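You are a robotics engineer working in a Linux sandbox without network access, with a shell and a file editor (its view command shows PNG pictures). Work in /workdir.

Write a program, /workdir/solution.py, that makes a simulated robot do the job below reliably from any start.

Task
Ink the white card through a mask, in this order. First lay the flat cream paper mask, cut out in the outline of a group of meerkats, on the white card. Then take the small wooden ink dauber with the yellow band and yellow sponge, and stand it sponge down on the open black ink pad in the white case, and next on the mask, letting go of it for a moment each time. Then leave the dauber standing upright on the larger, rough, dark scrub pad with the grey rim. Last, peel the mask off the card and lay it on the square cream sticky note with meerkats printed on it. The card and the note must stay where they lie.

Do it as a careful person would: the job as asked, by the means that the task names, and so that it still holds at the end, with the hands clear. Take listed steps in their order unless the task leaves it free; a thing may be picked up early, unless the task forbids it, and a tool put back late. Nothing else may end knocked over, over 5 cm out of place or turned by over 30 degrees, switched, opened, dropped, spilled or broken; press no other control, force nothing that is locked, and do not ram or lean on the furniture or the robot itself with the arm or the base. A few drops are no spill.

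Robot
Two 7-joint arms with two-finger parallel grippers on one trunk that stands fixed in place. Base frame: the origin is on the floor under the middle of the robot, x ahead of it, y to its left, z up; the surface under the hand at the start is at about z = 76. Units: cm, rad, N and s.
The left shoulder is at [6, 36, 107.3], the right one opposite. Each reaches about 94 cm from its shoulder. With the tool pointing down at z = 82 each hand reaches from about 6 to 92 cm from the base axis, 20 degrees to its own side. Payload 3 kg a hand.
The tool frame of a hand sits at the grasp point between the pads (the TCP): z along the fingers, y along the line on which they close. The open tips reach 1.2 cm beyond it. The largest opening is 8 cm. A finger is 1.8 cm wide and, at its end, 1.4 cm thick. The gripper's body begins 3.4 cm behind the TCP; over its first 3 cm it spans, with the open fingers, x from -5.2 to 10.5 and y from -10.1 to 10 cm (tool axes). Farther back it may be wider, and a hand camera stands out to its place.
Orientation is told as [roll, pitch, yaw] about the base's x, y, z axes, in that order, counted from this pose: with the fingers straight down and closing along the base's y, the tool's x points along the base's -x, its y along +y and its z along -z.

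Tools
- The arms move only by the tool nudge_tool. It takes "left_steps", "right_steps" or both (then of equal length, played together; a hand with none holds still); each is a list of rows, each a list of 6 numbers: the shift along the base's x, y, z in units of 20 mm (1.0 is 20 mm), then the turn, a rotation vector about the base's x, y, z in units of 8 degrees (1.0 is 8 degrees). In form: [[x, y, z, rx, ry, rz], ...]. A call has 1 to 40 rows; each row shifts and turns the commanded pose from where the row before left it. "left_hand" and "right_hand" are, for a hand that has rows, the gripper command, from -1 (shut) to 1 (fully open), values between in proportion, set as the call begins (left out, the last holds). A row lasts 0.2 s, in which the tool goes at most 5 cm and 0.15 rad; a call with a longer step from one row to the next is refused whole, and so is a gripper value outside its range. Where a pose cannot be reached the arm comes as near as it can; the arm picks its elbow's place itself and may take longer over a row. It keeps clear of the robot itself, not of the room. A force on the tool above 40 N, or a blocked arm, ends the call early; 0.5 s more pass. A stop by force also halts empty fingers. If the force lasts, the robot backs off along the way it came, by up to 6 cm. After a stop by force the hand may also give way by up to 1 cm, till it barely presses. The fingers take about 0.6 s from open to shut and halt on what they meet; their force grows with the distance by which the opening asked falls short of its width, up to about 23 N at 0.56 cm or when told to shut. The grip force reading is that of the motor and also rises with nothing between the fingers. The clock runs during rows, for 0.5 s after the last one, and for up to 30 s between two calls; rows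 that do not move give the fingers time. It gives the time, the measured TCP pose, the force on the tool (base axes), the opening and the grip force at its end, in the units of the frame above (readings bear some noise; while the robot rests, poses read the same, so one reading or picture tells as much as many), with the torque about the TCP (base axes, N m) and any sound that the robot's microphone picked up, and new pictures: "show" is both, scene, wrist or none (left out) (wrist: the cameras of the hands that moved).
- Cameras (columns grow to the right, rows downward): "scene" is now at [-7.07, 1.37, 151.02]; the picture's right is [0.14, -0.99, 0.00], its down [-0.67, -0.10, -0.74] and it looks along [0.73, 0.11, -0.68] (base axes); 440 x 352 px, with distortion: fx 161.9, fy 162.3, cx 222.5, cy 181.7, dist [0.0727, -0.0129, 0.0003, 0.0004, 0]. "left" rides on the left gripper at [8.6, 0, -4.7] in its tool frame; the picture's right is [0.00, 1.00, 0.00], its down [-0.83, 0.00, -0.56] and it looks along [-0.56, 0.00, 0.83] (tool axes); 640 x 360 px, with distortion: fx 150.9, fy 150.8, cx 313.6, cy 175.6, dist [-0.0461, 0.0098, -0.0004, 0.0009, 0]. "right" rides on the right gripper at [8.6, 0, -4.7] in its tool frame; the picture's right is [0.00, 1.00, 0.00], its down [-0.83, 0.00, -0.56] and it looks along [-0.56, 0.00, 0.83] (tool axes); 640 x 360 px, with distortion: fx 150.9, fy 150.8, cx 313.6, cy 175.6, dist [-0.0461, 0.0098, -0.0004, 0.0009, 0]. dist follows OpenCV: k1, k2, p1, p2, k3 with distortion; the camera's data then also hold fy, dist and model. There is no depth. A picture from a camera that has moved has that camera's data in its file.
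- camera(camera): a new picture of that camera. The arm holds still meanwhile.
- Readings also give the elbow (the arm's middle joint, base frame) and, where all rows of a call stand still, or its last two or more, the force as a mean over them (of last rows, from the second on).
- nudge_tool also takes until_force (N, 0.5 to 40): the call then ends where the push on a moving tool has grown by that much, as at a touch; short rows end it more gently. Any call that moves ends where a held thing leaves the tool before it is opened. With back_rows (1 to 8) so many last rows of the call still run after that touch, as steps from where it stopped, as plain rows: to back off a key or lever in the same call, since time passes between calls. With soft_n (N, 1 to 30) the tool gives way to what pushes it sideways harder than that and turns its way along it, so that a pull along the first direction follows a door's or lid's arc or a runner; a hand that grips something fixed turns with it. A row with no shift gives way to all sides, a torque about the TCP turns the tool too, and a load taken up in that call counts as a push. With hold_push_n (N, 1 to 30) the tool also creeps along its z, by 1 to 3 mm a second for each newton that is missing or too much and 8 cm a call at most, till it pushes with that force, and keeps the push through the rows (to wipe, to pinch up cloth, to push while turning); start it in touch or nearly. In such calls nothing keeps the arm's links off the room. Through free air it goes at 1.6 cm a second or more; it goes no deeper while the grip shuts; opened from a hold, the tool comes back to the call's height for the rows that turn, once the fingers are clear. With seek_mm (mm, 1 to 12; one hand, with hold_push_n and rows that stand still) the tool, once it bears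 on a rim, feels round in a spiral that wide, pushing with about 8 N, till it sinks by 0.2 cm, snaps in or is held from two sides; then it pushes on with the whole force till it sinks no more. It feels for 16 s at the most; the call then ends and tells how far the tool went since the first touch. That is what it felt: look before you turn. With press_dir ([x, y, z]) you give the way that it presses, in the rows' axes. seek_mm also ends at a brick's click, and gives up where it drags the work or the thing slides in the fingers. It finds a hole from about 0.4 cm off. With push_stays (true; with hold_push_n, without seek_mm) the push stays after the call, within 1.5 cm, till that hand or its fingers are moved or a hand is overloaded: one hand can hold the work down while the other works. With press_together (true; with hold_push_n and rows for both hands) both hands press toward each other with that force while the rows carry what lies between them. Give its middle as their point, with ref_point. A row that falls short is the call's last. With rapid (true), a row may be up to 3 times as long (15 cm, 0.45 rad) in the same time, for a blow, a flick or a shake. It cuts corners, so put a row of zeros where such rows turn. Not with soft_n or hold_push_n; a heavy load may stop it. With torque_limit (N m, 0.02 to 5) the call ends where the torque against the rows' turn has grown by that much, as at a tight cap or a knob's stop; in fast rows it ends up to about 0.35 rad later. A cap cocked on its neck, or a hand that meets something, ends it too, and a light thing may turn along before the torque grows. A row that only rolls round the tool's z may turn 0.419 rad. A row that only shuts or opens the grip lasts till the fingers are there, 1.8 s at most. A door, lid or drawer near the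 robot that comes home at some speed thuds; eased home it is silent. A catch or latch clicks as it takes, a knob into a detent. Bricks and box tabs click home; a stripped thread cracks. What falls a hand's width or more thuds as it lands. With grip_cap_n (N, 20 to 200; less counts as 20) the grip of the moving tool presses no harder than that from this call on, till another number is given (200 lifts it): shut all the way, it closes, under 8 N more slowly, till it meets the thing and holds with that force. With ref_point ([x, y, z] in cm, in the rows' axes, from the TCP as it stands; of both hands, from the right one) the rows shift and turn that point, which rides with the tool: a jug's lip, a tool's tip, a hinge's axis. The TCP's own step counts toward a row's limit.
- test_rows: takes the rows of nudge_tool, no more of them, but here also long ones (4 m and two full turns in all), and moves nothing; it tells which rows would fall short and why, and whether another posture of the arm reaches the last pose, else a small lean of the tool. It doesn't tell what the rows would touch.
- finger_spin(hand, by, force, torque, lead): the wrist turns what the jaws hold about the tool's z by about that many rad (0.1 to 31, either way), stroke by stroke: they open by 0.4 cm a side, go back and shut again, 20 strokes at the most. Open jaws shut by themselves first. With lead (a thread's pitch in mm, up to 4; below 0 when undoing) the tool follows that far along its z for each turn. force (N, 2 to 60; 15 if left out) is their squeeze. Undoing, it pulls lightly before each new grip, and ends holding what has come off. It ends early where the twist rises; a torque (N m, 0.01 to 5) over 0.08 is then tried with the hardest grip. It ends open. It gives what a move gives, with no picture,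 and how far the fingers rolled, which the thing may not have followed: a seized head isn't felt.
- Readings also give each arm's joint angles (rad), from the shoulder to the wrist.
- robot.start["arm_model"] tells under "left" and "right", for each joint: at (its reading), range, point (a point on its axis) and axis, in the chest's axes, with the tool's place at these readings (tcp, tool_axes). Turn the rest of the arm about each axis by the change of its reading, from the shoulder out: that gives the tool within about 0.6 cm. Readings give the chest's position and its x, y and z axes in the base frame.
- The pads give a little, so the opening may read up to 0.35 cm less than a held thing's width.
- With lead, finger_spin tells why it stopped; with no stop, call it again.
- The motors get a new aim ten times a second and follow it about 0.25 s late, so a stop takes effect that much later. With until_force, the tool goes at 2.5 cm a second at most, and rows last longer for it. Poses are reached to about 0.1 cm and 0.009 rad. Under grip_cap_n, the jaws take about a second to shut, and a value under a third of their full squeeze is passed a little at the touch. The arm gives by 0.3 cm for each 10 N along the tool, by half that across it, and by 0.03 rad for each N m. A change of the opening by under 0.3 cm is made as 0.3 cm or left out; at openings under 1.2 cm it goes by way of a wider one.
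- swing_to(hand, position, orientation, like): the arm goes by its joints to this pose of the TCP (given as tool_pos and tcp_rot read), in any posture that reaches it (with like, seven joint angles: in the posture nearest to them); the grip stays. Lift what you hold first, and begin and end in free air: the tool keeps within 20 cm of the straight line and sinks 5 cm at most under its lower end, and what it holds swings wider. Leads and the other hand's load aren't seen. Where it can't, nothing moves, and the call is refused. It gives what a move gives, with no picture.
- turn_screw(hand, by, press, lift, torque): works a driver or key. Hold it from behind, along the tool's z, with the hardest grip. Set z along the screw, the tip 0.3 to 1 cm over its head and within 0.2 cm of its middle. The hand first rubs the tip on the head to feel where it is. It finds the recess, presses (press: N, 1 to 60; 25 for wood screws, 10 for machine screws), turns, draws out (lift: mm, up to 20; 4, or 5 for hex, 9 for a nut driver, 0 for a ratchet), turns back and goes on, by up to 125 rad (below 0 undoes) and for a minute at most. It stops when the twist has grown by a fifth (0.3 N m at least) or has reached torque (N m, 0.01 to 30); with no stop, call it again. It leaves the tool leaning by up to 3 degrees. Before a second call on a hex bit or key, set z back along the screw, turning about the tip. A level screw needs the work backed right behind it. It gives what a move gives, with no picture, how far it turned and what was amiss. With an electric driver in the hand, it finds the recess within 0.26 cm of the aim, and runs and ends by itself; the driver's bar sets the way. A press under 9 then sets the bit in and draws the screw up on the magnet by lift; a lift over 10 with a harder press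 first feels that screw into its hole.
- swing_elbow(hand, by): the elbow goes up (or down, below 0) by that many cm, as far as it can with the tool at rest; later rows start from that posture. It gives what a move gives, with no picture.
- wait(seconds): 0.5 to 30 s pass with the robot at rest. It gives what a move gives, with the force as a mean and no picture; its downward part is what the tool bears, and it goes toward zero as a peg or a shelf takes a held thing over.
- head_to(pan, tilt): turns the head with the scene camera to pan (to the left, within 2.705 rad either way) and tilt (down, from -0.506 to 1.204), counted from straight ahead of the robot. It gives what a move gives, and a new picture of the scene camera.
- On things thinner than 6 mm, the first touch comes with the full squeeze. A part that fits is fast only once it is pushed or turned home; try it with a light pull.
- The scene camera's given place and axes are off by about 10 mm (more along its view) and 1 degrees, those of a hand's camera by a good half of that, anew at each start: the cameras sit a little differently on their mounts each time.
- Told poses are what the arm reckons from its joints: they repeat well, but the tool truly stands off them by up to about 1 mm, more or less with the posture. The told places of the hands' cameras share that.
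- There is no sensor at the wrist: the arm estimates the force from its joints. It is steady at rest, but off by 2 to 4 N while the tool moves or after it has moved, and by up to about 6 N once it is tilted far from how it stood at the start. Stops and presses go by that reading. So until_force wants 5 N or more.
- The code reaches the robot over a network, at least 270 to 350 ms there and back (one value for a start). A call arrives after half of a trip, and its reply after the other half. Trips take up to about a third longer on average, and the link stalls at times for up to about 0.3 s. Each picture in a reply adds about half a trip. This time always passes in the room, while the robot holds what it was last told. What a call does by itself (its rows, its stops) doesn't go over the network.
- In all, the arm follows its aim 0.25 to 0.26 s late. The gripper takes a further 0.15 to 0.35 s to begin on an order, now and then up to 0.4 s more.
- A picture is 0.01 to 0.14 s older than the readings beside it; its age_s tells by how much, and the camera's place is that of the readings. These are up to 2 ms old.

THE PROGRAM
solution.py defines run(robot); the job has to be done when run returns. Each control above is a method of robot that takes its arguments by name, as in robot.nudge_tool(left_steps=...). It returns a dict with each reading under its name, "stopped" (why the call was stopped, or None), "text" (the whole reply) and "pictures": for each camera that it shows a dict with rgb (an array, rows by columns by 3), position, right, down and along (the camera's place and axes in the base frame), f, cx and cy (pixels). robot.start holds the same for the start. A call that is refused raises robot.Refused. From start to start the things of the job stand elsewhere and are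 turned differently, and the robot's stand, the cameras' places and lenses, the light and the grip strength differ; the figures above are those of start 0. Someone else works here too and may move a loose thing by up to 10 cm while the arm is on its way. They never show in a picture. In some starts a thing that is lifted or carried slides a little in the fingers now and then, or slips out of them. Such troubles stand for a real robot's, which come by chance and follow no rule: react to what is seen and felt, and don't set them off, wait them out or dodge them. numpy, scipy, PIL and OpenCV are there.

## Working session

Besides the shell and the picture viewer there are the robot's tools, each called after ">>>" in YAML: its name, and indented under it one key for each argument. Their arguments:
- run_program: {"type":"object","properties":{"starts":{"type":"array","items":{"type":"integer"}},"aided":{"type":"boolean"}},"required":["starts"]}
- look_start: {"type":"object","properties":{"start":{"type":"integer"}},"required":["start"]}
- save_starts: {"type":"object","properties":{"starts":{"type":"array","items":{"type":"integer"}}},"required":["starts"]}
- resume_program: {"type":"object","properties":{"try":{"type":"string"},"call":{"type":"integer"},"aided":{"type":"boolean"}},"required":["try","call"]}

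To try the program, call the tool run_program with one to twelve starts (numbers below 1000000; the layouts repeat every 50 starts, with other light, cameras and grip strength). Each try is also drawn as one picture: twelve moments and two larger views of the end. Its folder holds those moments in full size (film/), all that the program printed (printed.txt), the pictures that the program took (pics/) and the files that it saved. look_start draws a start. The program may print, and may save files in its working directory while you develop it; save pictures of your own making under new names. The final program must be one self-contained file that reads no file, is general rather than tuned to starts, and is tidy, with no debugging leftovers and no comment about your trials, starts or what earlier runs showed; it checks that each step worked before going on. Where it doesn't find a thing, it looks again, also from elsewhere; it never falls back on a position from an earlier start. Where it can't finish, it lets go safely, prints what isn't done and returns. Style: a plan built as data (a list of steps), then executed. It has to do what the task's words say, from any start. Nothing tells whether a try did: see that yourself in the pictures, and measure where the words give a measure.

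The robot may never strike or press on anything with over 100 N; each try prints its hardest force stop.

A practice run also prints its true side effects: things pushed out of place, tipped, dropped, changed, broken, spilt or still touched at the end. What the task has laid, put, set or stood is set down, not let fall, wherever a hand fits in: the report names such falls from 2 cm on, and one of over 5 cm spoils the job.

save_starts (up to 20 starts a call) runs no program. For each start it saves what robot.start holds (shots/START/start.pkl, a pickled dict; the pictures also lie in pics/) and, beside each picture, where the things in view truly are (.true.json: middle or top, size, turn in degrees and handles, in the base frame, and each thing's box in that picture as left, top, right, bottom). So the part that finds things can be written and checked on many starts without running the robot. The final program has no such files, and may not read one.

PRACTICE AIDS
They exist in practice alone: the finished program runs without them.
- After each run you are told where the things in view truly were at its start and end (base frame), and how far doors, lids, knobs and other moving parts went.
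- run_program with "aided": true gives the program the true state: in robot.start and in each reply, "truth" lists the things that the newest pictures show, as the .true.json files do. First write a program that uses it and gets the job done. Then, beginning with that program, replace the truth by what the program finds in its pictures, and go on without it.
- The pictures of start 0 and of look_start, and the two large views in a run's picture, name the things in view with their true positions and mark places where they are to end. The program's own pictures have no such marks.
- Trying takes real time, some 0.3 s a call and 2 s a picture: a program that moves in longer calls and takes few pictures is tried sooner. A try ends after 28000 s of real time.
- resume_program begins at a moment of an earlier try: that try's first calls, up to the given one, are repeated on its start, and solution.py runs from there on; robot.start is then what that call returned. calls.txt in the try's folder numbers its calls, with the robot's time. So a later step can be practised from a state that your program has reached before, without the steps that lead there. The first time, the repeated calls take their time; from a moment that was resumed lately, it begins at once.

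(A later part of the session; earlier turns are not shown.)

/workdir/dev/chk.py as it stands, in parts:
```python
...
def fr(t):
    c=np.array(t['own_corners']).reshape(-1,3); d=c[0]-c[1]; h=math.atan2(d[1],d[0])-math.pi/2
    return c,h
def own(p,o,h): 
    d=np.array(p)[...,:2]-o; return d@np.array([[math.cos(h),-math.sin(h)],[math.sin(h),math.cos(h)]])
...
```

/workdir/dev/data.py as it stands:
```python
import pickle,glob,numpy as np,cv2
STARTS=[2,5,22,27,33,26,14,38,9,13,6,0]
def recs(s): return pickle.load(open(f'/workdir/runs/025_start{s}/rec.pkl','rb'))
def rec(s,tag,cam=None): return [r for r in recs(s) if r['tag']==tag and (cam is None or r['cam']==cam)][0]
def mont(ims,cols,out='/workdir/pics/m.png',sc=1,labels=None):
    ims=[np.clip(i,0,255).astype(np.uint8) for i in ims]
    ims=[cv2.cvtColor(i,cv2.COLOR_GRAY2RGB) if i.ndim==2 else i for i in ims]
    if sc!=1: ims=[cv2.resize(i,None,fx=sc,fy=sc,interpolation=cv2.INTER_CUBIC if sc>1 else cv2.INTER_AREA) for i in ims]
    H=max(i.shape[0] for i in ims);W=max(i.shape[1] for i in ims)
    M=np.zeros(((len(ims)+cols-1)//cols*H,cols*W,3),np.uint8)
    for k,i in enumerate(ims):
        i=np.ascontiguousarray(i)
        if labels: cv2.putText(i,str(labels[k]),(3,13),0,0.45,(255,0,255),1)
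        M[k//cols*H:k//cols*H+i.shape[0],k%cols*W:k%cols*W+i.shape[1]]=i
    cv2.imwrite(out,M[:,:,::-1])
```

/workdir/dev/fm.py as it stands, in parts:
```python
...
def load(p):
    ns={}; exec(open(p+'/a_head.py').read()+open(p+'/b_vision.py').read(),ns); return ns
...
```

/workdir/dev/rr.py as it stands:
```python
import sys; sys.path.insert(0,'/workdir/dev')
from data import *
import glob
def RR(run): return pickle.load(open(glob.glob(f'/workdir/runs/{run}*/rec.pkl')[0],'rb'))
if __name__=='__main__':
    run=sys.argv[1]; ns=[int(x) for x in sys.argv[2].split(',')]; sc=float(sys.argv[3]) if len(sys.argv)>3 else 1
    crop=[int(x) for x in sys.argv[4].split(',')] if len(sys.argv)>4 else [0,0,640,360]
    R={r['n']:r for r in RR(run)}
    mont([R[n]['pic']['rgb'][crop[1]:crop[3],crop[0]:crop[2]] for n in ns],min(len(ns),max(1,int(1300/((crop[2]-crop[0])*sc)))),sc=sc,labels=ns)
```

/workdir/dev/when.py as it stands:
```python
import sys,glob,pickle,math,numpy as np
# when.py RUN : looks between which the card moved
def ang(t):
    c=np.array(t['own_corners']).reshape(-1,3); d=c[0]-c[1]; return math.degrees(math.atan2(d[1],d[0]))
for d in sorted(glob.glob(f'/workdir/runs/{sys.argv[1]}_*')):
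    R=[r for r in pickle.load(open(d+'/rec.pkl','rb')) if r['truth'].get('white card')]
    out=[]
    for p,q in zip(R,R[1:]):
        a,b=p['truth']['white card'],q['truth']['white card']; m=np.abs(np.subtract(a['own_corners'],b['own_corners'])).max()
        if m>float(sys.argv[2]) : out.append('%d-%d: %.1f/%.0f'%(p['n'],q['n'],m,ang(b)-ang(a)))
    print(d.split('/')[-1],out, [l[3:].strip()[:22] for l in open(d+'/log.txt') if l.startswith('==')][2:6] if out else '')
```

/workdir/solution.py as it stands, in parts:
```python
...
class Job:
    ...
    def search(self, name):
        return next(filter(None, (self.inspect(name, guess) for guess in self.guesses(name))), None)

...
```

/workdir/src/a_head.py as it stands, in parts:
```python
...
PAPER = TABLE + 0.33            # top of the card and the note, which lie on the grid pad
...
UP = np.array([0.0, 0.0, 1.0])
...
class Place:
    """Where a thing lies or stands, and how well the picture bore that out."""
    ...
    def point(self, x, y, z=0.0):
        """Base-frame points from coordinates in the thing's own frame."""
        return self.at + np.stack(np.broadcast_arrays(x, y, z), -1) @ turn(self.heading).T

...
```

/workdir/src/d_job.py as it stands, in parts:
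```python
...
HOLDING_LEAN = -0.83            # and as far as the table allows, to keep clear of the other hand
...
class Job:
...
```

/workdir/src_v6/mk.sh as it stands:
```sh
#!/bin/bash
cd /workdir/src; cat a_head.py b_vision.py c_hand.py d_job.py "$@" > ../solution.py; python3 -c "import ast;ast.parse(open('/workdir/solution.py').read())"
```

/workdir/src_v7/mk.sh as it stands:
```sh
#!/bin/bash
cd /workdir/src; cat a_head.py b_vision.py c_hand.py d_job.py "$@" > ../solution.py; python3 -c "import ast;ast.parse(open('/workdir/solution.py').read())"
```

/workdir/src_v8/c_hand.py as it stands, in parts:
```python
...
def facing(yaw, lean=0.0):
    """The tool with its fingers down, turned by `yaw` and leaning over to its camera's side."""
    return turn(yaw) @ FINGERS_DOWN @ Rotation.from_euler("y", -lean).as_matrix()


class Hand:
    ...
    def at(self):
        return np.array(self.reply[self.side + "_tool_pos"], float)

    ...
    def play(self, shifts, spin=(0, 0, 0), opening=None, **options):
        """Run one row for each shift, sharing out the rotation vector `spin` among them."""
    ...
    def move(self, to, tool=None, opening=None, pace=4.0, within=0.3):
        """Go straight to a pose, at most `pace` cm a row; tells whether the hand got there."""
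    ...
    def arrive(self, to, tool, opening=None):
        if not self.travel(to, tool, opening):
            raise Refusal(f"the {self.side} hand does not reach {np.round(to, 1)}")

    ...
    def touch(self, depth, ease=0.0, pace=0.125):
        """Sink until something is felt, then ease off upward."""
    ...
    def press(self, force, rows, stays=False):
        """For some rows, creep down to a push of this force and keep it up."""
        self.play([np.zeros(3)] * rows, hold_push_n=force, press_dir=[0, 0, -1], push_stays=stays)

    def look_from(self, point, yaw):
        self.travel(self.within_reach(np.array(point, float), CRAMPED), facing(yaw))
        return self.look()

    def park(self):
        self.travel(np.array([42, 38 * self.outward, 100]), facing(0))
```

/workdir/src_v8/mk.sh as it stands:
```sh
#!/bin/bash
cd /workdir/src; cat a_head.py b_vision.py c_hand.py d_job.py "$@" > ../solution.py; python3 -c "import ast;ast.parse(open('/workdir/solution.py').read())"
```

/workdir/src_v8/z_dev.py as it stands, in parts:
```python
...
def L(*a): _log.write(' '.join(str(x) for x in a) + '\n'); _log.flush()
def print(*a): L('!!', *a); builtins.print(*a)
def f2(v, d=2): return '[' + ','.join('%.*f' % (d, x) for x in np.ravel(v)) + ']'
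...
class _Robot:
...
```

```bash
cd /workdir; awk '/^  \.29[0-9] /' runs/099_start123/log.txt | cut -c1-125; python3 - <<'EOF'
import pickle,numpy as np
for r in pickle.load(open('/workdir/runs/099_start123/rec.pkl','rb')):
    if r['n'] in (273,282,291,297): print(r['n'],r['truth']['white card']['own_corners'])
EOF
python3 dev/rr.py 099_start123 273,282,291,297 1.3 130,40,510,300
```

```text
  .290 t569 r26 [59.18,-2.74,83.93] [-0.007,0.002,1.616] F[-2,1,-2] w0.13 g20 q[0.6,0.6,-0.0,1.9,-0.0,0.7,-1.1] e[26,-23,130]
  .291 t570 r1 [59.18,-2.74,83.94] [-0.007,0.002,1.616] F[-2,1,-2] w0.13 g20 q[0.6,0.6,-0.0,1.9,-0.0,0.7,-1.1] e[26,-23,130] 
  .292 t572 r4 [57.77,-8.59,84.81] [0.000,0.000,1.609] F[-3,1,-1] w0.13 g20 q[0.5,0.4,-0.0,2.1,0.0,0.6,-1.1] e[24,-26,132]  
  .293 t574 l5 [61.01,6.43,83.80] [0.001,0.829,1.553] F[1,-1,-2] w6.38 g0 q[-0.0,0.6,0.4,2.0,1.1,0.6,0.9] e[30,34,129]  
  .294 t578 l14 [41.98,37.91,100.09] [-0.002,-0.002,-0.003] F[-0,-0,-0] w6.38 g0 q[-0.2,-0.5,0.2,2.8,0.1,0.9,-0.1] e[-1,33,13
  .295 t579 r2 [59.11,-11.32,84.24] [-0.002,0.000,1.578] F[-2,0,-1] w0.13 g20 q[0.5,0.5,-0.1,2.1,0.0,0.6,-1.2] e[25,-26,132] 
  .296 t580 r2 [59.12,-11.33,83.87] [-0.002,0.002,1.569] F[-1,-1,2] w0.13 g20 q[0.5,0.5,-0.1,2.1,0.0,0.6,-1.2] e[25,-26,132] 
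  .297 t581 r1 [59.13,-11.33,83.89] [-0.002,0.002,1.569] F[-1,-1,2] w0.13 g20 q[0.5,0.5,-0.1,2.1,0.0,0.6,-1.2] e[25,-26,132] 
  .298 t583 r2 [59.12,-11.33,84.15] [-0.002,0.002,1.569] F[-1,-0,-0] w0.13 g20 q[0.5,0.5,-0.1,2.1,0.0,0.6,-1.2] e[25,-26,132]
  .299 t584 r2 [58.59,-14.94,84.20] [-0.002,0.002,1.604] F[-0,1,-2] w0.13 g20 q[0.4,0.4,-0.1,2.2,0.0,0.6,-1.2] e[25,-28,133] 
273 [[56.0, 6.9, 76.3], [55.9, -5.8, 76.3], [66.1, -5.8, 76.3], [66.1, 6.9, 76.3]]
282 [[56.0, 6.2, 76.3], [56.8, -6.4, 76.3], [67.0, -5.7, 76.3], [66.1, 6.9, 76.5]]
291 [[56.0, 6.2, 76.3], [56.8, -6.4, 76.3], [67.0, -5.7, 76.3], [66.1, 6.9, 76.5]]
297 [[42.4, 42.6, 96.2], [32.0, 39.2, 89.8], [33.0, 29.7, 93.3], [43.6, 33.1, 99.4]]
```

View /workdir/pics/m.png

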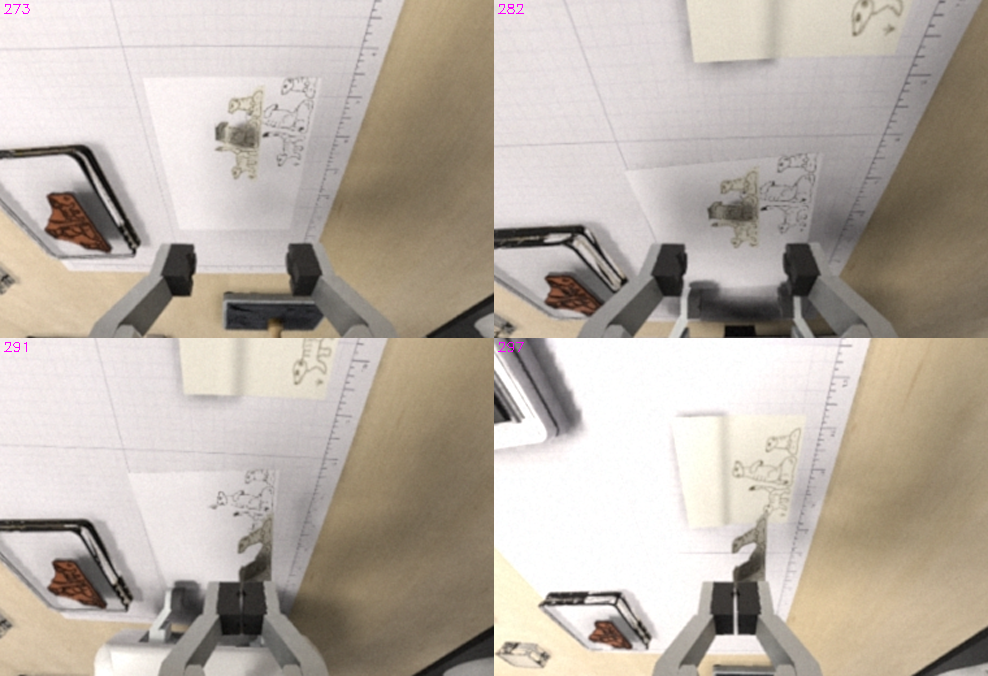

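```bash
cd /workdir; cat > dev/pins.py <<'EOF'
import sys,glob,re,pickle,math,numpy as np
exec(open('/workdir/dev/chk.py').read().split('for d in sorted')[0])
for d in sorted(sum([glob.glob(f'/workdir/runs/{r}_*') for r in sys.argv[1].split(',')],[])):
    log=open(d+'/log.txt').read()
    R=[r for r in pickle.load(open(d+'/rec.pkl','rb')) if r['truth'].get('white card')]
    out=[]
    for m in re.finditer(r'\.(\d+) t\d+ l3\d \[(\S+)\] \[(\S+)\] F\[(\S+)\] w[56]\.\d.*\n  \.\d+ t\d+ l\d+ \[(\S+)\] \S+ F\[(\S+)\]',log):
        n=int(m[1]); p,rot,F,p2,F2=(np.array(m[k].split(','),float) for k in range(2,7))
        if rot[1]<0.7 or p[2]>78.5: continue
        a=[r for r in R if r['n']<n][-1]; b=[r for r in R if r['n']>n][0]
        c,h=fr(a['truth']['white card']); c2,h2=fr(b['truth']['white card'])
        o=own(p,c[:,:2].mean(0),h); mv=np.linalg.norm(c2-c,axis=1).max()
        out.append('%s%.1f,%.1f z%.2f F%d/%d'%('**%.1f '%mv if mv>0.25 else '',o[0],o[1],p[2]-77,F[2],F2[2]))
    print(d.split('/')[-1][:3],d.split('start')[-1],' | '.join(out))
EOF
python3 dev/pins.py 095,096,097,099
```

```text
095 108 0.0,6.0 z0.92 F1/11 | 0.0,5.9 z0.88 F3/10 | 0.0,5.9 z0.89 F3/10 | -0.0,6.0 z0.91 F2/10 | -0.0,6.0 z0.90 F3/10 | 0.0,6.0 z0.90 F2/11 | 0.0,5.9 z0.91 F2/9 | **0.7 0.0,5.9 z0.80 F2/2 | 0.0,6.0 z0.91 F4/10Traceback (most recent call last):
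  File "/workdir/dev/pins.py", line 10, in <module>
    a=[r for r in R if r['n']<n][-1]; b=[r for r in R if r['n']>n][0]
                                        ~~~~~~~~~~~~~~~~~~~~~~~~~~^^^
IndexError: list index out of range
```

```bash
cd /workdir; sed -i "s/b=\[r for r in R if r\['n'\]>n\]\[0\]/b=([r for r in R if r['n']>n]+[a])[0]/" dev/pins.py; python3 dev/pins.py 096,097,099; grep -A3 -E ' l3[0-9] ' runs/099_start121/log.txt | cut -c1-120 | tail -5;  grep -B8 -A2 -E 'STOP.*limit' runs/099_start125/log.txt | cut -c1-120
```

```text
096 115 0.1,5.9 z0.91 F2/11 | -0.0,6.0 z0.93 F2/8 | -0.0,5.9 z0.91 F2/11 | 0.0,5.9 z0.92 F1/10 | -0.0,5.9 z0.93 F2/12 | -0.0,5.9 z0.93 F2/9
096 117 0.0,5.9 z0.89 F4/10 | -0.0,5.9 z0.90 F3/11 | 0.0,5.9 z0.88 F5/9 | **8.5 -0.0,5.9 z0.92 F4/11 | 0.0,5.9 z0.90 F6/8 | -0.0,5.9 z0.91 F3/9
097 106 0.2,5.8 z0.90 F0/10 | 0.1,6.0 z0.89 F0/10 | 0.1,6.0 z0.92 F1/8
097 108 0.1,5.8 z0.90 F2/9 | -0.0,5.9 z0.78 F3/9 | -0.1,5.7 z0.87 F2/10
097 115 0.1,5.9 z0.91 F2/8 | 0.1,5.9 z0.94 F2/9 | -0.1,6.0 z0.93 F2/11
097 117 -0.1,6.0 z0.89 F4/9 | -0.1,6.0 z0.90 F2/9 | 0.1,6.0 z0.91 F5/10
097 119 -0.0,6.1 z0.90 F1/10 | -0.1,6.3 z0.93 F2/9 | 0.1,6.0 z0.91 F1/10
097 120 0.0,5.8 z0.93 F-1/9 | 0.1,6.2 z0.92 F0/10 | 0.2,5.9 z0.94 F0/11
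099 121 0.1,6.0 z0.88 F0/10 | -0.1,5.9 z0.88 F1/10 | **1.3 0.3,5.9 z0.78 F1/10
099 122 0.2,6.1 z0.97 F2/11 | 0.3,6.1 z0.92 F2/10 | 0.4,6.0 z0.91 F2/9
099 123 0.1,5.8 z0.80 F1/10 | -0.1,6.2 z0.92 F0/9 | **1.1 -0.0,6.0 z0.93 F3/11
099 124 0.0,6.0 z0.91 F2/10 | -0.1,6.2 z0.91 F3/10 | 0.2,6.2 z0.90 F2/10
099 125 0.0,6.1 z0.95 F3/11 | -0.0,6.1 z0.95 F2/10 | 0.0,6.1 z0.84 F1/10 | 0.1,6.3 z0.85 F0/9
099 126 0.1,6.1 z0.93 F2/12 | -0.1,5.9 z0.93 F1/8 | 0.2,6.1 z0.94 F1/10
099 127 -0.1,5.8 z0.87 F0/10 | 0.1,6.1 z0.87 F2/9 | 0.1,6.0 z0.88 F1/11
099 128 0.0,6.0 z0.98 F1/8 | -0.3,6.1 z0.96 F0/10 | -0.3,6.0 z0.99 F1/10
--
  .241 t474 l33 [61.31,16.43,77.78] [-0.005,0.827,1.527] F[1,3,1] w6.41 g0 q[-0.1,0.7,0.2,2.0,1.1,0.8,0.7] e[32,35,127] 
  .242 t476 l8 [61.32,16.42,77.76] [-0.002,0.829,1.531] F[1,3,10] w6.41 g0 q[-0.1,0.7,0.2,2.0,1.1,0.8,0.7] e[32,35,127] 
  .243 t478 r2 [60.79,7.51,84.18] [0.003,0.000,1.571] F[-2,-1,-0] w4.75 g0 q[0.5,0.8,0.2,1.6,-0.2,0.8,-0.8] e[30,-21,125
  .244 t479 r3 [60.67,7.52,80.36] [0.000,0.000,1.572] F[0,-0,2] w4.75 g0 q[0.5,0.8,0.2,1.6,-0.2,0.8,-0.8] e[30,-21,123] 
  .217 t434 l8 [56.11,16.69,77.85] [-0.002,0.834,1.550] F[-0,-3,10] w6.38 g0 q[-0.2,0.6,0.4,2.2,1.2,0.7,0.6] e[31,38,129
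  .218 t436 r2 [55.99,7.77,84.13] [0.002,0.000,1.571] F[1,1,-0] w4.75 g0 q[0.5,0.7,0.2,1.7,-0.2,0.8,-0.7] e[28,-22,127] 
  .219 t437 r3 [56.09,7.87,80.41] [0.002,0.000,1.571] F[1,0,1] w4.75 g0 q[0.5,0.7,0.2,1.7,-0.2,0.7,-0.7] e[29,-21,125]  
  .220 t438 r2 [56.08,7.80,80.29] [0.002,0.000,1.571] F[1,0,1] w4.75 g0 q[0.5,0.7,0.2,1.7,-0.2,0.7,-0.7] e[29,-21,125]  
  .221 t439 r1 [56.08,7.80,80.30] [0.002,0.000,1.571] F[1,0,2] w4.75 g0 q[0.5,0.7,0.2,1.7,-0.2,0.7,-0.7] e[29,-21,125]  
#221 hover [55.29,8.31,76.33] 0.4 s0.94 reach 1.86 T[55.2,8.3,76.4][53.8,11.7,76.4,53.9,4.9,76.4,57.1,7.1,77.0,57.1,8.2,
  .222 t441 r2 [56.94,7.79,78.73] [-0.005,0.001,1.580] F[1,0,2] w1.35 g0 q[0.5,0.8,0.2,1.7,-0.2,0.7,-0.7] e[29,-20,124] 
  .223 t443 r4 [56.94,7.79,78.73] [-0.005,0.001,1.580] F[1,0,2] w1.35 g0 q[0.5,0.8,0.2,1.7,-0.2,0.7,-0.7] e[29,-20,124] 
  .224 t444 r4 [56.93,7.80,78.70] [-0.005,0.001,1.580] F[1,1,0] w1.35 g0 q[0.5,0.8,0.2,1.7,-0.2,0.7,-0.7] e[29,-20,124] 
  .225 t446 r3 [56.96,7.74,83.11] [-0.005,0.001,1.580] F[2,1,-1] w1.35 g0 q[0.5,0.7,0.2,1.7,-0.2,0.8,-0.7] e[28,-21,126]
  .226 t447 r4 [52.61,1.72,84.90] [-0.005,0.000,1.580] F[3,1,1] w1.35 g0 q[0.4,0.5,0.2,2.0,-0.2,0.6,-0.8] e[25,-25,131] 
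```

```bash
cd /workdir; for d in runs/0[3-9][0-9]_*; do r=$(basename $d | cut -c1-3); [ "$r" = "$last" ] && continue; last=$r; f=$d/solution.py; echo -n "$r:$(ls -d runs/${r}_* | wc -l):$(grep -c 'with self.card_held_down\|with self.holding' $f) "; done; echo; cat dev/drift.py; for r in 039 040 041 042 043; do python3 dev/when.py $r 0.15 2>&1 | cut -c1-330; done
```

```text
030:6:0 031:1:0 032:1:0 033:1:0 034:1:0 035:1:1 036:1:0 037:4:1 038:1:1 039:1:1 040:1:1 041:3:1 042:4:1 043:2:1 044:1:1 045:1:1 046:1:1 047:1:1 048:1:0 049:1:0 050:1:0 051:1:0 052:4:1 053:1:0 054:1:0 055:8:1 057:1:1 061:4:1 062:1:1 063:3:2 064:1:2 065:4:2 066:1:2 067:1:2 068:1:2 069:10:2 070:2:3 071:1:3 072:1:3 073:8:3 074:1:3 075:1:3 076:10:3 077:1:3 078:1:3 079:1:3 080:1:3 081:10:3 082:1:3 083:1:3 084:1:3 085:1:3 086:1:3 087:1:3 088:1:3 089:1:3 090:1:3 091:2:3 092:8:3 093:1:3 094:1:3 095:2:3 096:2:3 097:6:3 098:1:3 099:8:3 
import sys,glob,pickle,math,numpy as np
# drift.py RUN,RUN : note and card drift between first and last sight (aided runs)
def ang(t):
    c=np.array(t['own_corners']).reshape(-1,3); d=c[0]-c[1]; return math.degrees(math.atan2(d[1],d[0]))
for run in sys.argv[1].split(','):
  for d in sorted(glob.glob(f'/workdir/runs/{run}_*')):
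    try: R=pickle.load(open(d+'/rec.pkl','rb'))
    except Exception: continue
    out=[]
    for k in ('white card','sticky note'):
        T=[r['truth'][k] for r in R if r['truth'].get(k)]
        if not T: continue
        out.append('%s %.2f/%.0f'%(k[-4:],np.linalg.norm(np.subtract(T[-1]['centre'],T[0]['centre'])[:2]),ang(T[-1])-ang(T[0])))
    print(d[-12:],*out)
Traceback (most recent call last):
  File "/workdir/dev/when.py", line 6, in <module>
    R=[r for r in pickle.load(open(d+'/rec.pkl','rb')) if r['truth'].get('white card')]
                              ~~~~^^^^^^^^^^^^^^^^^^^
FileNotFoundError: [Errno 2] No such file or directory: '/workdir/runs/039_start0/rec.pkl'
Traceback (most recent call last):
  File "/workdir/dev/when.py", line 6, in <module>
    R=[r for r in pickle.load(open(d+'/rec.pkl','rb')) if r['truth'].get('white card')]
                              ~~~~^^^^^^^^^^^^^^^^^^^
FileNotFoundError: [Errno 2] No such file or directory: '/workdir/runs/040_start3/rec.pkl'
041_start0 ['44-55: 0.2/-1'] ['55 stand the dauber on', '78 stand the dauber on', '97 leave the dauber on', '138 lay the mask on th']
041_start3 ['55-66: 0.3/-1'] ['66 stand the dauber on', '93 stand the dauber on', '112 leave the dauber o', '156 lay the mask on th']
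041_start32 ['50-61: 0.3/-1'] ['61 stand the dauber on', '91 stand the dauber on', '110 leave the dauber o', '173 lay the mask on th']
042_start14 ['54-64: 0.5/-1'] ['64 stand the dauber on', '91 stand the dauber on', '110 leave the dauber o', '144 lay the mask on th']
042_start17 [] 
042_start2 [] 
042_start33 ['67-77: 0.4/1'] ['77 stand the dauber on', '111 stand the dauber o', '130 leave the dauber o', '175 lay the mask on th']
043_start17 ['55-65: 0.4/-0'] []
043_start2 ['63-73: 0.3/0'] []
```

```bash
cd /workdir; cat > dev/bystep.py <<'EOF'
import sys,glob,pickle,math,re,numpy as np
exec(open('/workdir/dev/chk.py').read().split('for d in sorted')[0])
for run in sys.argv[1].split(','):
  out=[]
  for d in sorted(glob.glob(f'/workdir/runs/{run}_*')):
    try: R=[r for r in pickle.load(open(d+'/rec.pkl','rb')) if r['truth'].get('white card')]
    except Exception: continue
    log=open(d+'/log.txt').read().split('\n')
    marks=[(int(l.split()[1]),l) for l in log if l.startswith('==')]+[(10**6,'')]
    o=[]
    for (n,l),(m,_) in zip(marks,marks[1:]):
        if not re.search('on the card|on the mask|scrub|sticky',l): continue
        a=([R[0]]+[r for r in R if r['n']<=n])[-1]; b=([R[0]]+[r for r in R if r['n']<=m])[-1]
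        o.append('%.1f'%np.linalg.norm(fr(a['truth']['white card'])[0]-fr(b['truth']['white card'])[0],axis=1).max())
    out.append('/'.join(o))
  s=open(d+'/solution.py').read()
  print(run,[re.findall(r'def (\w+)',s[:m.start()])[-1] for m in re.finditer(r'with self\.(card_held_down|holding)',s)],re.findall(r'hand\.press\([^)]*\)',s),' '.join(out))
EOF
python3 dev/bystep.py 030,037,041,042,052,055,061,063,065,069,070,073,076,081,092,097,099
```

```text
030 [] [] 0.2/0.1/0.0/24.3 0.2/0.2/0.0 0.2/0.1/0.0/32.1 0.3/0.0/0.0/33.9  0.2/0.1/0.0/0.4
037 ['take_mask'] [] 0.1/0.1/0.0/2.9 0.3/0.1/0.0/0.9 0.2 0.4/0.0/0.0/1.8
041 ['take_mask'] [] 0.2/0.1/0.1/0.1 0.3/0.1/0.0/0.1 0.3/0.1/0.0/0.1
042 ['take_mask'] [] 0.5/0.0/0.1/0.3 0.0 0.1/0.1/0.0/0.1 0.4/0.0/0.0/0.1
052 ['take_mask'] [] 0.1/0.7/0.0/0.1 0.2/0.3/0.0/0.0 0.5/0.1/0.0/0.1 0.2/0.0/0.0/0.1
055 ['take_mask'] [] 0.4/0.1/0.0/0.1 0.4/0.0/0.0/0.0 0.4/0.1/0.0/0.1 0.4/0.1/0.1/0.1 0.5/0.0/0.0/0.1 0.0 0.5/0.0/0.0/0.2 0.3/0.0/0.0/0.1
061 ['take_mask'] []    
063 ['take_mask', 'ink_mask'] [] 0.5/0.1/0.1/0.1 0.5/0.1/0.1/0.1 0.5/0.1/0.0/0.0
065 ['take_mask', 'ink_mask'] ['hand.press(10, 16)'] 0.4/0.1/0.0/0.1 0.6/0.1/0.0/0.1 0.3/0.4/0.1/0.1 0.3/0.2/0.1/0.1
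069 ['take_mask', 'ink_mask'] ['hand.press(10, 16)'] 0.2/1.0/0.1/0.1 0.3/0.6/0.0 0.4/4.0/0.1/0.6 0.3/0.1/0.1/0.1 0.4/0.1/0.0/0.0 0.3/0.1/0.1/0.0 3.5/10.8/0.4/1.2 0.2/0.2/0.0/0.1 0.4/0.2/0.1/0.1 0.2/0.2/0.1/0.1
070 ['stand_dauber', 'take_mask', 'mask_to_card'] ['hand.press(10, 16)']  
073 ['stand_dauber', 'take_mask', 'mask_to_card'] ['hand.press(10, 16)'] 0.1/0.1/0.0/0.6 0.1/0.1/0.1/0.1 0.1/0.1/0.0/0.1 1.1/0.1/0.0/0.1 0.2/1.0/0.0/0.1 0.1/0.1/0.1/0.1 0.1/0.1/0.0/0.1 0.1/0.1/0.0/0.2
076 ['stand_dauber', 'take_mask', 'mask_to_card'] ['hand.press(10, 16)'] 0.1/0.1/0.0/0.0 0.1/0.1/0.1/0.5 0.2/0.1/0.1/0.1 0.2/0.1/0.0/0.3 0.1/0.1/0.0/0.1 0.1/0.1/0.0 0.1/0.1/0.0/0.1 0.1/0.1/0.1/0.1 0.1 0.4/0.4/0.0/0.1
081 ['stand_dauber', 'take_mask', 'mask_to_card'] ['hand.press(10, 16)'] 0.4/0.1/0.1/0.1 0.1/2.9/0.0/0.1 0.1/0.1/0.1/0.9 0.2/0.1/0.0 0.2/0.0/0.0/0.1 0.1/0.1/0.0/0.1 0.1/0.1/0.0/0.1 0.1/0.1/0.0/0.1 0.1/0.0 0.1/0.1/0.0/0.1
092 ['stand_dauber', 'take_mask', 'mask_to_card'] ['hand.press(10, 16)'] 1.7/0.1/0.1/0.0 0.1/7.9/0.0/0.1 0.1/0.1/0.0/0.1 0.1/1.3/0.0/0.1 0.1/0.1/0.2/0.5 2.0/12.0/0.1/0.1 0.0/0.1/0.0/0.1 0.1/0.1/0.1/0.1
097 ['stand_dauber', 'take_mask', 'mask_to_card'] ['hand.press(10, 16)'] 0.1/0.1/0.0/0.1 0.1/0.1/0.0/0.1 0.1/0.1/0.1/0.1 0.0/0.1/0.0/0.1 0.1/0.1/0.0/0.1 0.1/0.1/0.0/0.1
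099 ['stand_dauber', 'take_mask', 'mask_to_card'] ['hand.press(10, 16)'] 0.1/0.1/0.0/1.3 0.0/0.1/0.1/0.2 0.1/0.1/0.0/52.7 0.1/0.1/0.0/0.1 0.1/0.1/0.0/0.8 0.1/0.1/0.0/0.1 0.1/0.1/0.0/0.1 0.1/0.1/0.1/0.0
```

```bash
cd /workdir; cat > src/y_pin2.py <<'EOF'

def _card():
    c = np.array(_truth['white stamped card']['own_corners']); d = c[0] - c[1]
    return Place(np.append(c[:, :2].mean(0), PAPER), math.atan2(d[1], d[0]) - math.pi / 2), c
# name: opening, y, force (0: none), sink after the touch
_V = {'A': (6.4, 6.05, 10, 0), 'B': (3.6, 6.05, 10, 0), 'C': (6.4, 5.2, 10, 0), 'D': (6.4, 6.05, 5, 0), 'E': (5.0, 5.6, 0, 0.04)}
_N = 30
def run(robot):
    robot = _Robot(robot); job = Job(robot); h = job.helper
    rng = np.random.default_rng(int(robot.start['left_tool_pos'][0] * 100))
    job.hand.park()
    h.look_from((55, 10, 95), 0); card, c0 = _card()
    h.arrive(card.point(0, 6, 2.5), facing(card.heading - h.yaw, HOLDING_LEAN), 6.4)
    for k in range(_N):
        for name, (w, y, force, sink) in _V.items():
            card, c0 = _card(); j = rng.normal(0, 1, 3) * (0.15, 0.15, 0.015); tag = ''
            if abs(card.heading) > 0.5: L('P end turned'); return
            try:
                h.move(card.point(j[0], y + j[1], 2.1), facing(card.heading + j[2] - h.yaw, HOLDING_LEAN), w)
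                h.touch(1.4, pace=0.06); z0 = h.at[2]
                if force: h.press(force, 8, stays=True)
                else: h.play([-sink / 2 * UP] * 2)
                robot.wait(seconds=4)
            except Setback as e: tag = '!40' if 'limit' in str(e) else '!?'
            z1, f = h.at[2], h.reply['left_contact_force'][2]
            h.play([0.25 * UP] * 5, show='wrist'); c1 = _card()[1]
            up = c1[:, 2].max() - PAPER
            L('P', name, '%.2f' % np.linalg.norm(c1 - c0, axis=1).max(), '%.2f %.2f %.1f' % (z0, z1, f), 'up%.1f' % up, tag, _n[0], f2(j))
            if up > 0.3:
                L('P stuck', f2(c1, 1))
                for w2 in (w + 1.5, w - 2, w):
                    h.play([np.zeros(3)] * 4, opening=w2, show='wrist'); c1 = _card()[1]; L('P try', w2, f2(c1, 1))
                    if c1[:, 2].max() - PAPER < 0.2: break
                else: return
EOF
cat > dev/p2.py <<'EOF'
import sys,glob,collections,numpy as np
S=collections.defaultdict(list)
for d in sorted(sum([glob.glob(f'/workdir/runs/{r}_*') for r in sys.argv[1].split(',')],[])):
    for l in open(d+'/log.txt'):
        t=l.split()
        if not t or t[0]!='P': continue
        if len(t[1])>2: print(d[-8:],l.strip()[:130]); continue
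        S[t[1]].append((float(t[2]),float(t[3]),float(t[4]),float(t[5]),float(t[6][2:]),'!' in l))
for k,v in S.items():
    v=np.array(v); print(k,len(v),'low',(v[:,2]<np.median(v[:,2])-0.07).sum(),'F%.1f'%np.median(v[:,3]),'stops',int(v[:,5].sum()),'up',(v[:,4]>0.15).sum(),'moves',np.sort(v[v[:,0]>0.25,0]).round(1))
EOF
cd src; ./mk.sh z_dev.py y_pin2.py
```

```text
(no output)
```

>>> run_program:
  starts: [123,121]
  aided: true

```text
start 123: the program ran to its end; ended at 71 s after 28 calls; force stops 0; side effects: card is still touched; picture: runs/100_start123/film.png
truly, at the start (base frame, cm): flat meerkat mask middle [46.4, -5.0, 76.0], its own corners [[45.0, -1.6, 76.0], [45.0, -8.4, 76.0], [48.9, -6.2, 76.0], [49.1, -5.1, 76.0]], 100% lying open; white stamped card middle [60.9, 0.5, 76.3], its own corners [[55.8, 6.9, 76.3], [55.8, -5.8, 76.3], [66.0, -5.8, 76.3], [66.0, 6.9, 76.3]], 100% lying open; yellow ink dauber middle [34.5, -18.1, 78.5], turned 111.0 degrees; black ink pad middle [74.3, -21.2, 77.7], turned -84.0 degrees; stamp scrub pad middle [55.5, 25.1, 76.7], turned 177.0 degrees; stamped sticky note middle [58.8, -14.3, 76.5], its own corners [[55.0, -10.5, 76.3], [55.0, -18.1, 76.3], [62.6, -18.1, 76.8], [62.5, -10.5, 76.8]], 100% lying open; ink pad lid middle [74.3, -21.2, 76.7], turned -84.0 degrees; cream card middle [56.5, -51.0, 76.0], its own corners [[52.5, -46.0, 76.0], [53.1, -56.4, 76.0], [60.5, -56.1, 76.0], [59.9, -45.6, 76.0]], 100% lying open; grid paper pad middle [66.7, -7.1, 76.1], turned -90.0 degrees; lid of the red ink pad middle [69.7, -50.0, 77.7], turned to -0.0 degrees (shut 0.0, open 170.0); red ink pad middle [70.0, -50.0, 76.7], turned -90.0 degrees; meerkat stamp middle [74.1, 4.4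, 78.3], turned -87.0 degrees; large acrylic block middle [74.8, 3.9, 77.1], turned -86.0 degrees; blue cap middle [76.0, 38.0, 77.6], turned -90.0 degrees; blue ink cube middle [76.0, 38.0, 76.8], turned -90.0 degrees
truly, at the end (base frame, cm): flat meerkat mask middle [46.4, -5.0, 76.0], its own corners [[45.0, -1.6, 76.0], [45.0, -8.4, 76.0], [48.9, -6.2, 76.0], [49.1, -5.1, 76.0]], 100% lying open; white stamped card middle [60.6, 0.8, 78.3], its own corners [[55.7, 6.9, 76.3], [55.5, -5.5, 79.1], [65.6, -5.3, 80.4], [65.8, 7.0, 77.3]], 100% lying open; yellow ink dauber middle [34.5, -18.1, 78.5], turned 111.0 degrees; black ink pad middle [74.3, -21.2, 77.7], turned -84.0 degrees; stamp scrub pad middle [55.5, 25.1, 76.7], turned 177.0 degrees; stamped sticky note middle [58.8, -14.3, 76.5], its own corners [[55.0, -10.5, 76.3], [55.1, -18.1, 76.3], [62.6, -18.1, 76.8], [62.5, -10.5, 76.8]], 100% lying open; meerkat stamp middle [74.2, 4.4, 78.3], turned -87.0 degrees; large acrylic block middle [74.8, 3.9, 77.1], turned -86.0 degrees; grid paper pad middle [66.7, -7.1, 76.1], turned -90.0 degrees; cream card middle [56.5, -51.0, 76.0], its own corners [[52.5, -46.0, 76.0], [53.1, -56.4, 76.0], [60.5, -56.1, 76.0], [59.9, -45.6, 76.0]], 100% lying open; ink pad lid middle [74.3, -21.2, 76.7], turned -84.0 degrees; small acrylic block middle [92.0, 15.0, 76.8], turned -95.0 degrees; long acrylic block middle [93.0, 1.0, 76.8], turned -87.0 degrees; blue cap middle [76.0, 38.0, 77.6], turned -90.0 degrees; grass cling stamp middle [92.6, -11.0, 76.2], turned -84.0 degrees; lid of the red ink pad middle [69.7, -50.0, 77.7], turned to -0.0 degrees (shut 0.0, open 170.0)
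truly, parts that move: lid of the red ink pad turns from 0 (shut) to 170 (open) degrees: -0 at the start, -0 to -0 on the way, -0 at the end

start 121: the program ran to its end; ended at 500 s after 182 calls; force stops 1, the hardest at 40 N; side effects: card is still touched; picture: runs/100_start121/film.png
truly, at the start (base frame, cm): flat meerkat mask middle [46.4, 5.0, 76.0], its own corners [[45.0, 8.4, 76.0], [45.0, 1.6, 76.0], [48.9, 3.8, 76.0], [49.1, 4.9, 76.0]], 100% lying open; white stamped card middle [60.9, 10.5, 76.3], its own corners [[55.8, 16.9, 76.3], [55.8, 4.2, 76.3], [66.0, 4.2, 76.3], [66.0, 16.9, 76.3]], 100% lying open; yellow ink dauber middle [34.8, -1.4, 78.5], turned 15.0 degrees; black ink pad middle [74.3, -11.2, 77.7], turned -84.0 degrees; stamp scrub pad middle [39.5, 40.0, 76.7], turned -17.0 degrees; stamped sticky note middle [58.8, -4.3, 76.5], its own corners [[55.0, -0.5, 76.3], [55.0, -8.1, 76.3], [62.6, -8.1, 76.8], [62.5, -0.5, 76.8]], 100% lying open; cream card middle [56.5, -41.0, 76.0], its own corners [[52.5, -36.0, 76.0], [53.1, -46.4, 76.0], [60.5, -46.1, 76.0], [59.9, -35.6, 76.0]], 100% lying open; ink pad lid middle [74.3, -11.2, 76.7], turned -84.0 degrees; blue cap middle [76.0, 48.0, 77.6], turned -90.0 degrees; blue ink cube middle [76.0, 48.0, 76.8], turned -90.0 degrees; lid of the red ink pad middle [69.7, -40.0, 77.7], turned to -0.0 degrees (shut 0.0, open 170.0); meerkat stamp middle [74.1, 14.4, 78.3], turned -87.0 degrees; red ink pad middle [70.0, -40.0, 76.7], turned -90.0 degrees; red cap middle [74.0, 55.0, 77.6], turned -90.0 degrees; grid paper pad middle [66.7, 2.9, 76.1], turned -90.0 degrees; large acrylic block middle [74.8, 13.9, 77.1], turned -86.0 degrees
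truly, at the end (base frame, cm): flat meerkat mask middle [46.4, 5.0, 76.0], its own corners [[45.0, 8.4, 76.0], [45.0, 1.6, 76.0], [48.9, 3.8, 76.0], [49.1, 4.9, 76.0]], 100% lying open; white stamped card middle [59.6, 10.2, 77.3], its own corners [[55.3, 17.1, 77.2], [53.8, 4.5, 77.2], [63.9, 3.3, 76.9], [65.4, 15.9, 77.3]], 100% lying open; yellow ink dauber middle [34.8, -1.4, 78.5], turned 15.0 degrees; black ink pad middle [74.4, -11.3, 77.7], turned -84.0 degrees; stamp scrub pad middle [39.5, 40.0, 76.7], turned -17.0 degrees; stamped sticky note middle [59.0, -4.3, 76.5], its own corners [[55.2, -0.5, 76.3], [55.2, -8.1, 76.3], [62.7, -8.1, 76.8], [62.7, -0.5, 76.8]], 100% lying open; meerkat stamp middle [74.4, 14.4, 78.3], turned -87.0 degrees; grid paper pad middle [66.8, 2.9, 76.1], turned -91.0 degrees; large acrylic block middle [75.1, 13.8, 77.1], turned -87.0 degrees; cream card middle [56.5, -41.0, 76.0], its own corners [[52.5, -36.0, 76.0], [53.1, -46.4, 76.0], [60.5, -46.1, 76.0], [59.9, -35.6, 76.0]], 100% lying open; ink pad lid middle [74.4, -11.3, 76.7], turned -84.0 degrees; blue card middle [56.0, -55.0, 76.0], its own corners [[52.7, -49.5, 76.0], [51.9, -60.0, 76.0], [59.3, -60.5, 76.0], [60.0, -50.0, 76.0]], 100% lying open; small acrylic block middle [92.0, 25.0, 76.8], turned -95.0 degrees; long acrylic block middle [93.0, 11.0, 76.8], turned -87.0 degrees; lid of the red ink pad middle [69.7, -40.0, 77.7], turned to -0.0 degrees (shut 0.0, open 170.0); blue cap middle [76.0, 48.0, 77.6], turned -90.0 degrees
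truly, parts that move: lid of the red ink pad turns from 0 (shut) to 170 (open) degrees: -0 at the start, -0 to -0 on the way, -0 at the end; lid of the blue ink pad turns from 0 (shut) to 170 (open) degrees: -0 at the start, -0 to -0 on the way, -0 at the end
```

```bash
cd /workdir; python3 dev/p2.py 100
```

```text
start121 P stuck [55.3,17.0,77.3,54.1,4.4,77.1,64.2,3.5,76.8,65.4,16.1,77.3]
start121 P try 6.5 [54.6,17.1,77.2,53.1,4.5,77.2,63.2,3.4,77.0,64.6,16.0,77.4]
start121 P try 3.0 [56.3,17.0,77.3,54.8,4.4,77.4,64.9,3.2,76.9,66.4,15.9,77.1]
start121 P try 5.0 [55.3,17.1,77.2,53.8,4.5,77.2,63.9,3.3,76.9,65.4,15.9,77.3]
start123 P stuck [55.7,6.9,76.3,55.5,-5.5,79.2,65.6,-5.3,80.5,65.8,7.0,77.3]
start123 P try 7.9 [56.4,6.9,76.3,56.3,-5.5,79.1,66.4,-5.3,80.4,66.5,7.0,77.3]
start123 P try 4.4 [54.7,6.9,76.3,54.5,-5.5,79.1,64.6,-5.3,80.4,64.8,7.0,77.3]
start123 P try 6.4 [55.7,6.9,76.3,55.5,-5.5,79.1,65.6,-5.3,80.4,65.8,7.0,77.3]
A 8 low 0 F9.8 stops 0 up 0 moves []
B 8 low 0 F9.8 stops 1 up 0 moves [0.5]
C 8 low 0 F10.1 stops 0 up 0 moves []
D 8 low 0 F5.0 stops 0 up 1 moves [0.4 4.2]
E 7 low 1 F0.4 stops 0 up 1 moves [1.]
```

```bash
cd /workdir; ls runs/100_start123/pics | grep png | tail -5; ls runs/100_start121/pics | grep png | tail -5; grep -B6 'P stuck' runs/100_start123/log.txt | cut -c1-140;  grep -B6 'P stuck' runs/100_start121/log.txt | cut -c1-140; python3 - <<'EOF'
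import glob,cv2,numpy as np
ims=[]
for d in ('100_start123','100_start121'):
    f=sorted(glob.glob(f'/workdir/runs/{d}/pics/*left.png'))
    ims.append(np.hstack([cv2.resize(cv2.imread(x)[150:320,200:440],None,fx=2.7,fy=2.7,interpolation=cv2.INTER_CUBIC) for x in (f[-5],f[-4])]))
cv2.imwrite('/workdir/pics/m.png',np.vstack(ims))
EOF
```

```text
027_left.png
034_left.png
035_left.png
036_left.png
038_left.png
215_left.png
220_left.png
221_left.png
222_left.png
223_left.png
P C 0.14 77.91 77.90 10.1 up-0.0  20 [0.09,-0.44,0.01]
  .21 t51 l2 [60.70,6.49,78.46] [0.000,0.833,1.576] F[0,-2,0] w6.40 g0 q[0.1,0.7,0.3,2.0,1.3,0.6,0.8] e[32,31,126]  
  .22 t55 l26 [60.75,6.44,77.82] [0.000,0.831,1.567] F[2,0,0] w6.40 g0 q[0.1,0.7,0.3,1.9,1.3,0.6,0.8] e[32,31,126] STOP stopped in row 15 (l
  .23 t58 l8 [60.79,6.49,77.90] [0.000,0.833,1.567] F[3,-0,5] w6.40 g0 q[0.1,0.7,0.3,1.9,1.3,0.6,0.8] e[32,31,126]  
  .25 t64 l5 [60.67,6.48,78.91] [0.000,0.831,1.567] F[1,-1,-2] w6.40 g0 q[0.1,0.7,0.3,2.0,1.2,0.6,0.8] e[32,31,127]  
P D 4.24 77.82 77.90 5.0 up4.2  25 [-0.01,-0.07,-0.01]
P stuck [55.7,6.9,76.3,55.5,-5.5,79.2,65.6,-5.3,80.5,65.8,7.0,77.3]
P D 0.10 77.90 77.88 5.5 up0.1  174 [0.07,-0.32,0.02]
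  .175 t481 l2 [59.84,16.05,78.40] [-0.003,0.836,1.492] F[0,2,1] w5.00 g0 q[-0.1,0.7,0.3,2.0,1.1,0.7,0.7] e[32,36,128]  
  .176 t485 l26 [59.92,16.06,77.76] [-0.002,0.836,1.494] F[0,2,1] w5.00 g0 q[-0.1,0.7,0.3,2.0,1.1,0.7,0.7] e[32,36,127] STOP stopped in row 
  .177 t486 l2 [59.93,16.06,77.77] [-0.002,0.836,1.492] F[0,2,1] w5.00 g0 q[-0.1,0.7,0.3,2.0,1.1,0.7,0.7] e[32,36,127]  
  .179 t493 l5 [59.90,16.06,79.01] [-0.003,0.836,1.492] F[0,2,-1] w5.00 g0 q[-0.1,0.6,0.3,2.1,1.1,0.7,0.7] e[31,36,128]  
P E 1.01 77.76 77.77 1.0 up1.0  179 [-0.38,0.18,-0.03]
P stuck [55.3,17.0,77.3,54.1,4.4,77.1,64.2,3.5,76.8,65.4,16.1,77.3]
```

View /workdir/pics/m.png

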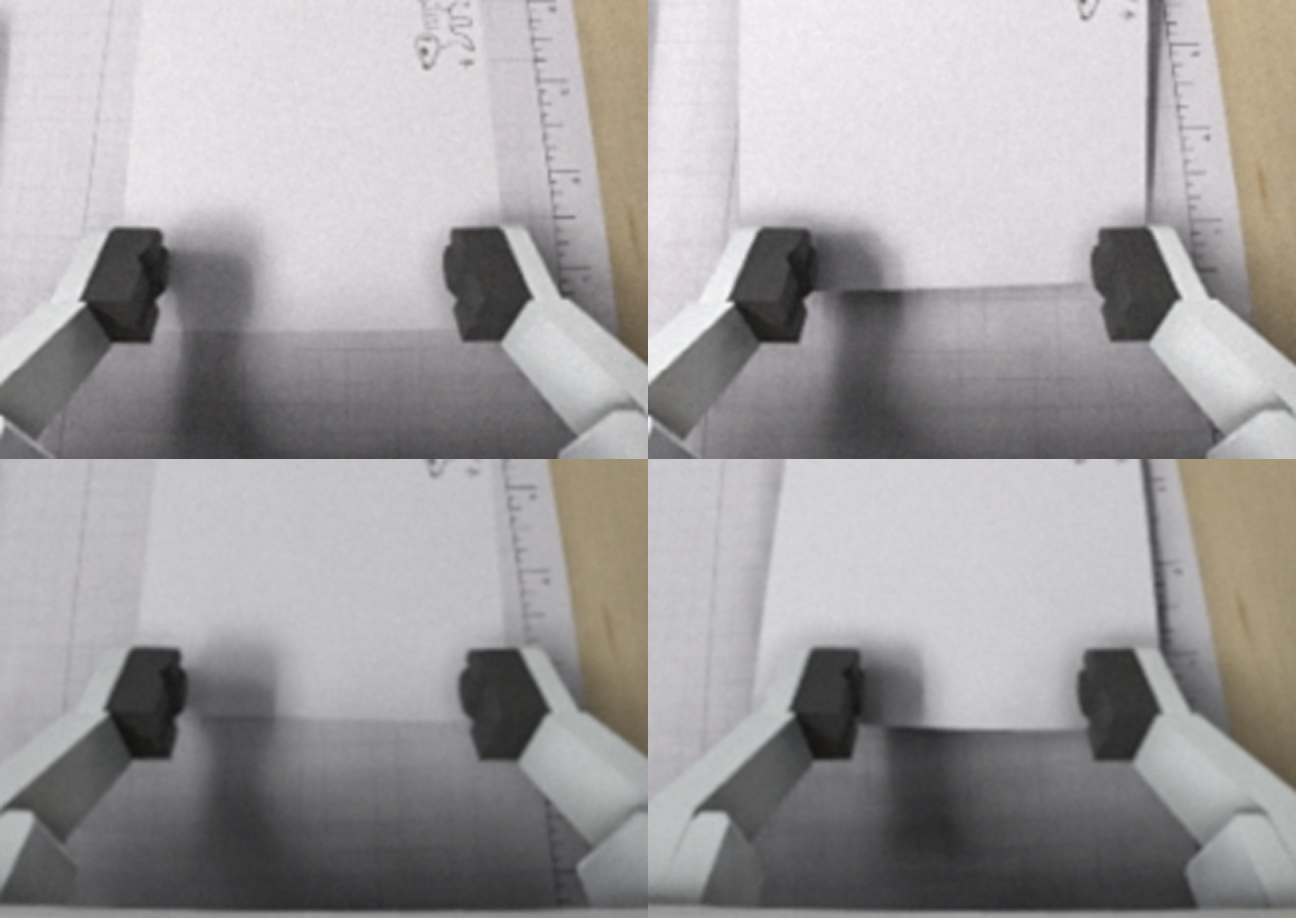

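```bash
cd /workdir; cat > /tmp/s.py <<'EOF'
import sys,glob,re,pickle,math,numpy as np
exec(open('/workdir/dev/chk.py').read().split('for d in sorted')[0])
Z=[]
for d in sorted(glob.glob('/workdir/runs/0[5-9][0-9]_*')):
    try: log=open(d+'/log.txt').read()
    except Exception: continue
    z=[]
    for m in re.finditer(r'\.(\d+) t\d+ l[23]\d \[(\S+)\] \[(\S+)\] F\[(\S+)\] w1\.[123]\d.*\n  \.\d+ t\d+ l\d+ \[(\S+)\] \S+ F\[(\S+)\]',log):
        p,rot,F,p2,F2=(np.array(m[k].split(','),float) for k in range(2,7))
        if rot[1]<0.7 or p[2]>78.5: continue
        z.append((p[2],p2[2]))
    if len(z)>=3: z=np.array(z); Z+=list(z-np.median(z[:,0]))
Z=np.array(Z); print(len(Z), np.histogram(Z[:,0],[-1,-.15,-.1,-.07,-.04,0.04,.07,.1,1])[0], np.histogram(Z[:,1]-Z[:,0],[-1,-.15,-.1,-.07,-.04,0.04,.07,.1,1])[0])
EOF
python3 /tmp/s.py; ls runs/030*; grep -h '^P' runs/100_start121/log.txt | awk '{printf "%s:%s/%s ", $2,$4,$5}' | sed 's/77\././g'; nproc; uptime
```

```text
122 [  0   3   3   2 112   2   0   0] [  0   0   0  10 110   0   0   2]
runs/030_start0:
calls.txt
film
film.png
log.txt
pics
printed.txt
rec.pkl
solution.py

runs/030_start14:
calls.txt
film
film.png
log.txt
pics
printed.txt
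rec.pkl
solution.py

runs/030_start2:
calls.txt
film
film.png
log.txt
pics
printed.txt
rec.pkl
solution.py

runs/030_start22:
calls.txt
film
film.png
log.txt
pics
printed.txt
rec.pkl
solution.py

runs/030_start33:
calls.txt
film
film.png
log.txt
pics
printed.txt
rec.pkl
solution.py

runs/030_start5:
calls.txt
film
film.png
log.txt
pics
printed.txt
rec.pkl
solution.py
A:.86/.84 B:.77/.90 C:.89/.88 D:.87/.84 E:.89/.89 A:.90/.89 B:.89/.87 C:.88/.87 D:.89/.88 E:.90/.90 A:.86/.84 B:.89/.88 C:.90/.88 D:.77/.89 E:.87/.88 A:.88/.85 B:.86/.88 C:.89/.87 D:.90/.89 E:.90/.90 A:.89/.86 B:.88/.86 C:.87/.86 D:.89/.87 E:.87/.87 A:.91/.86 B:.87/.86 C:.89/.88 D:.86/.85 E:.86/.86 A:.89/.87 B:.89/.87 C:.90/.88 D:.90/.88 E:.76/.77 stuck:/ try:[54.6,17.1,.2,53.1,4.5,.2,63.2,3.4,.0,64.6,16.0,.4]/ try:[56.3,17.0,.3,54.8,4.4,.4,64.9,3.2,76.9,66.4,15.9,.1]/ try:[55.3,17.1,.2,53.8,4.5,.2,63.9,3.3,76.9,65.4,15.9,.3]/ 2
 22:21:42 up 19:23,  0 users,  load average: 0.03, 0.02, 0.04
```

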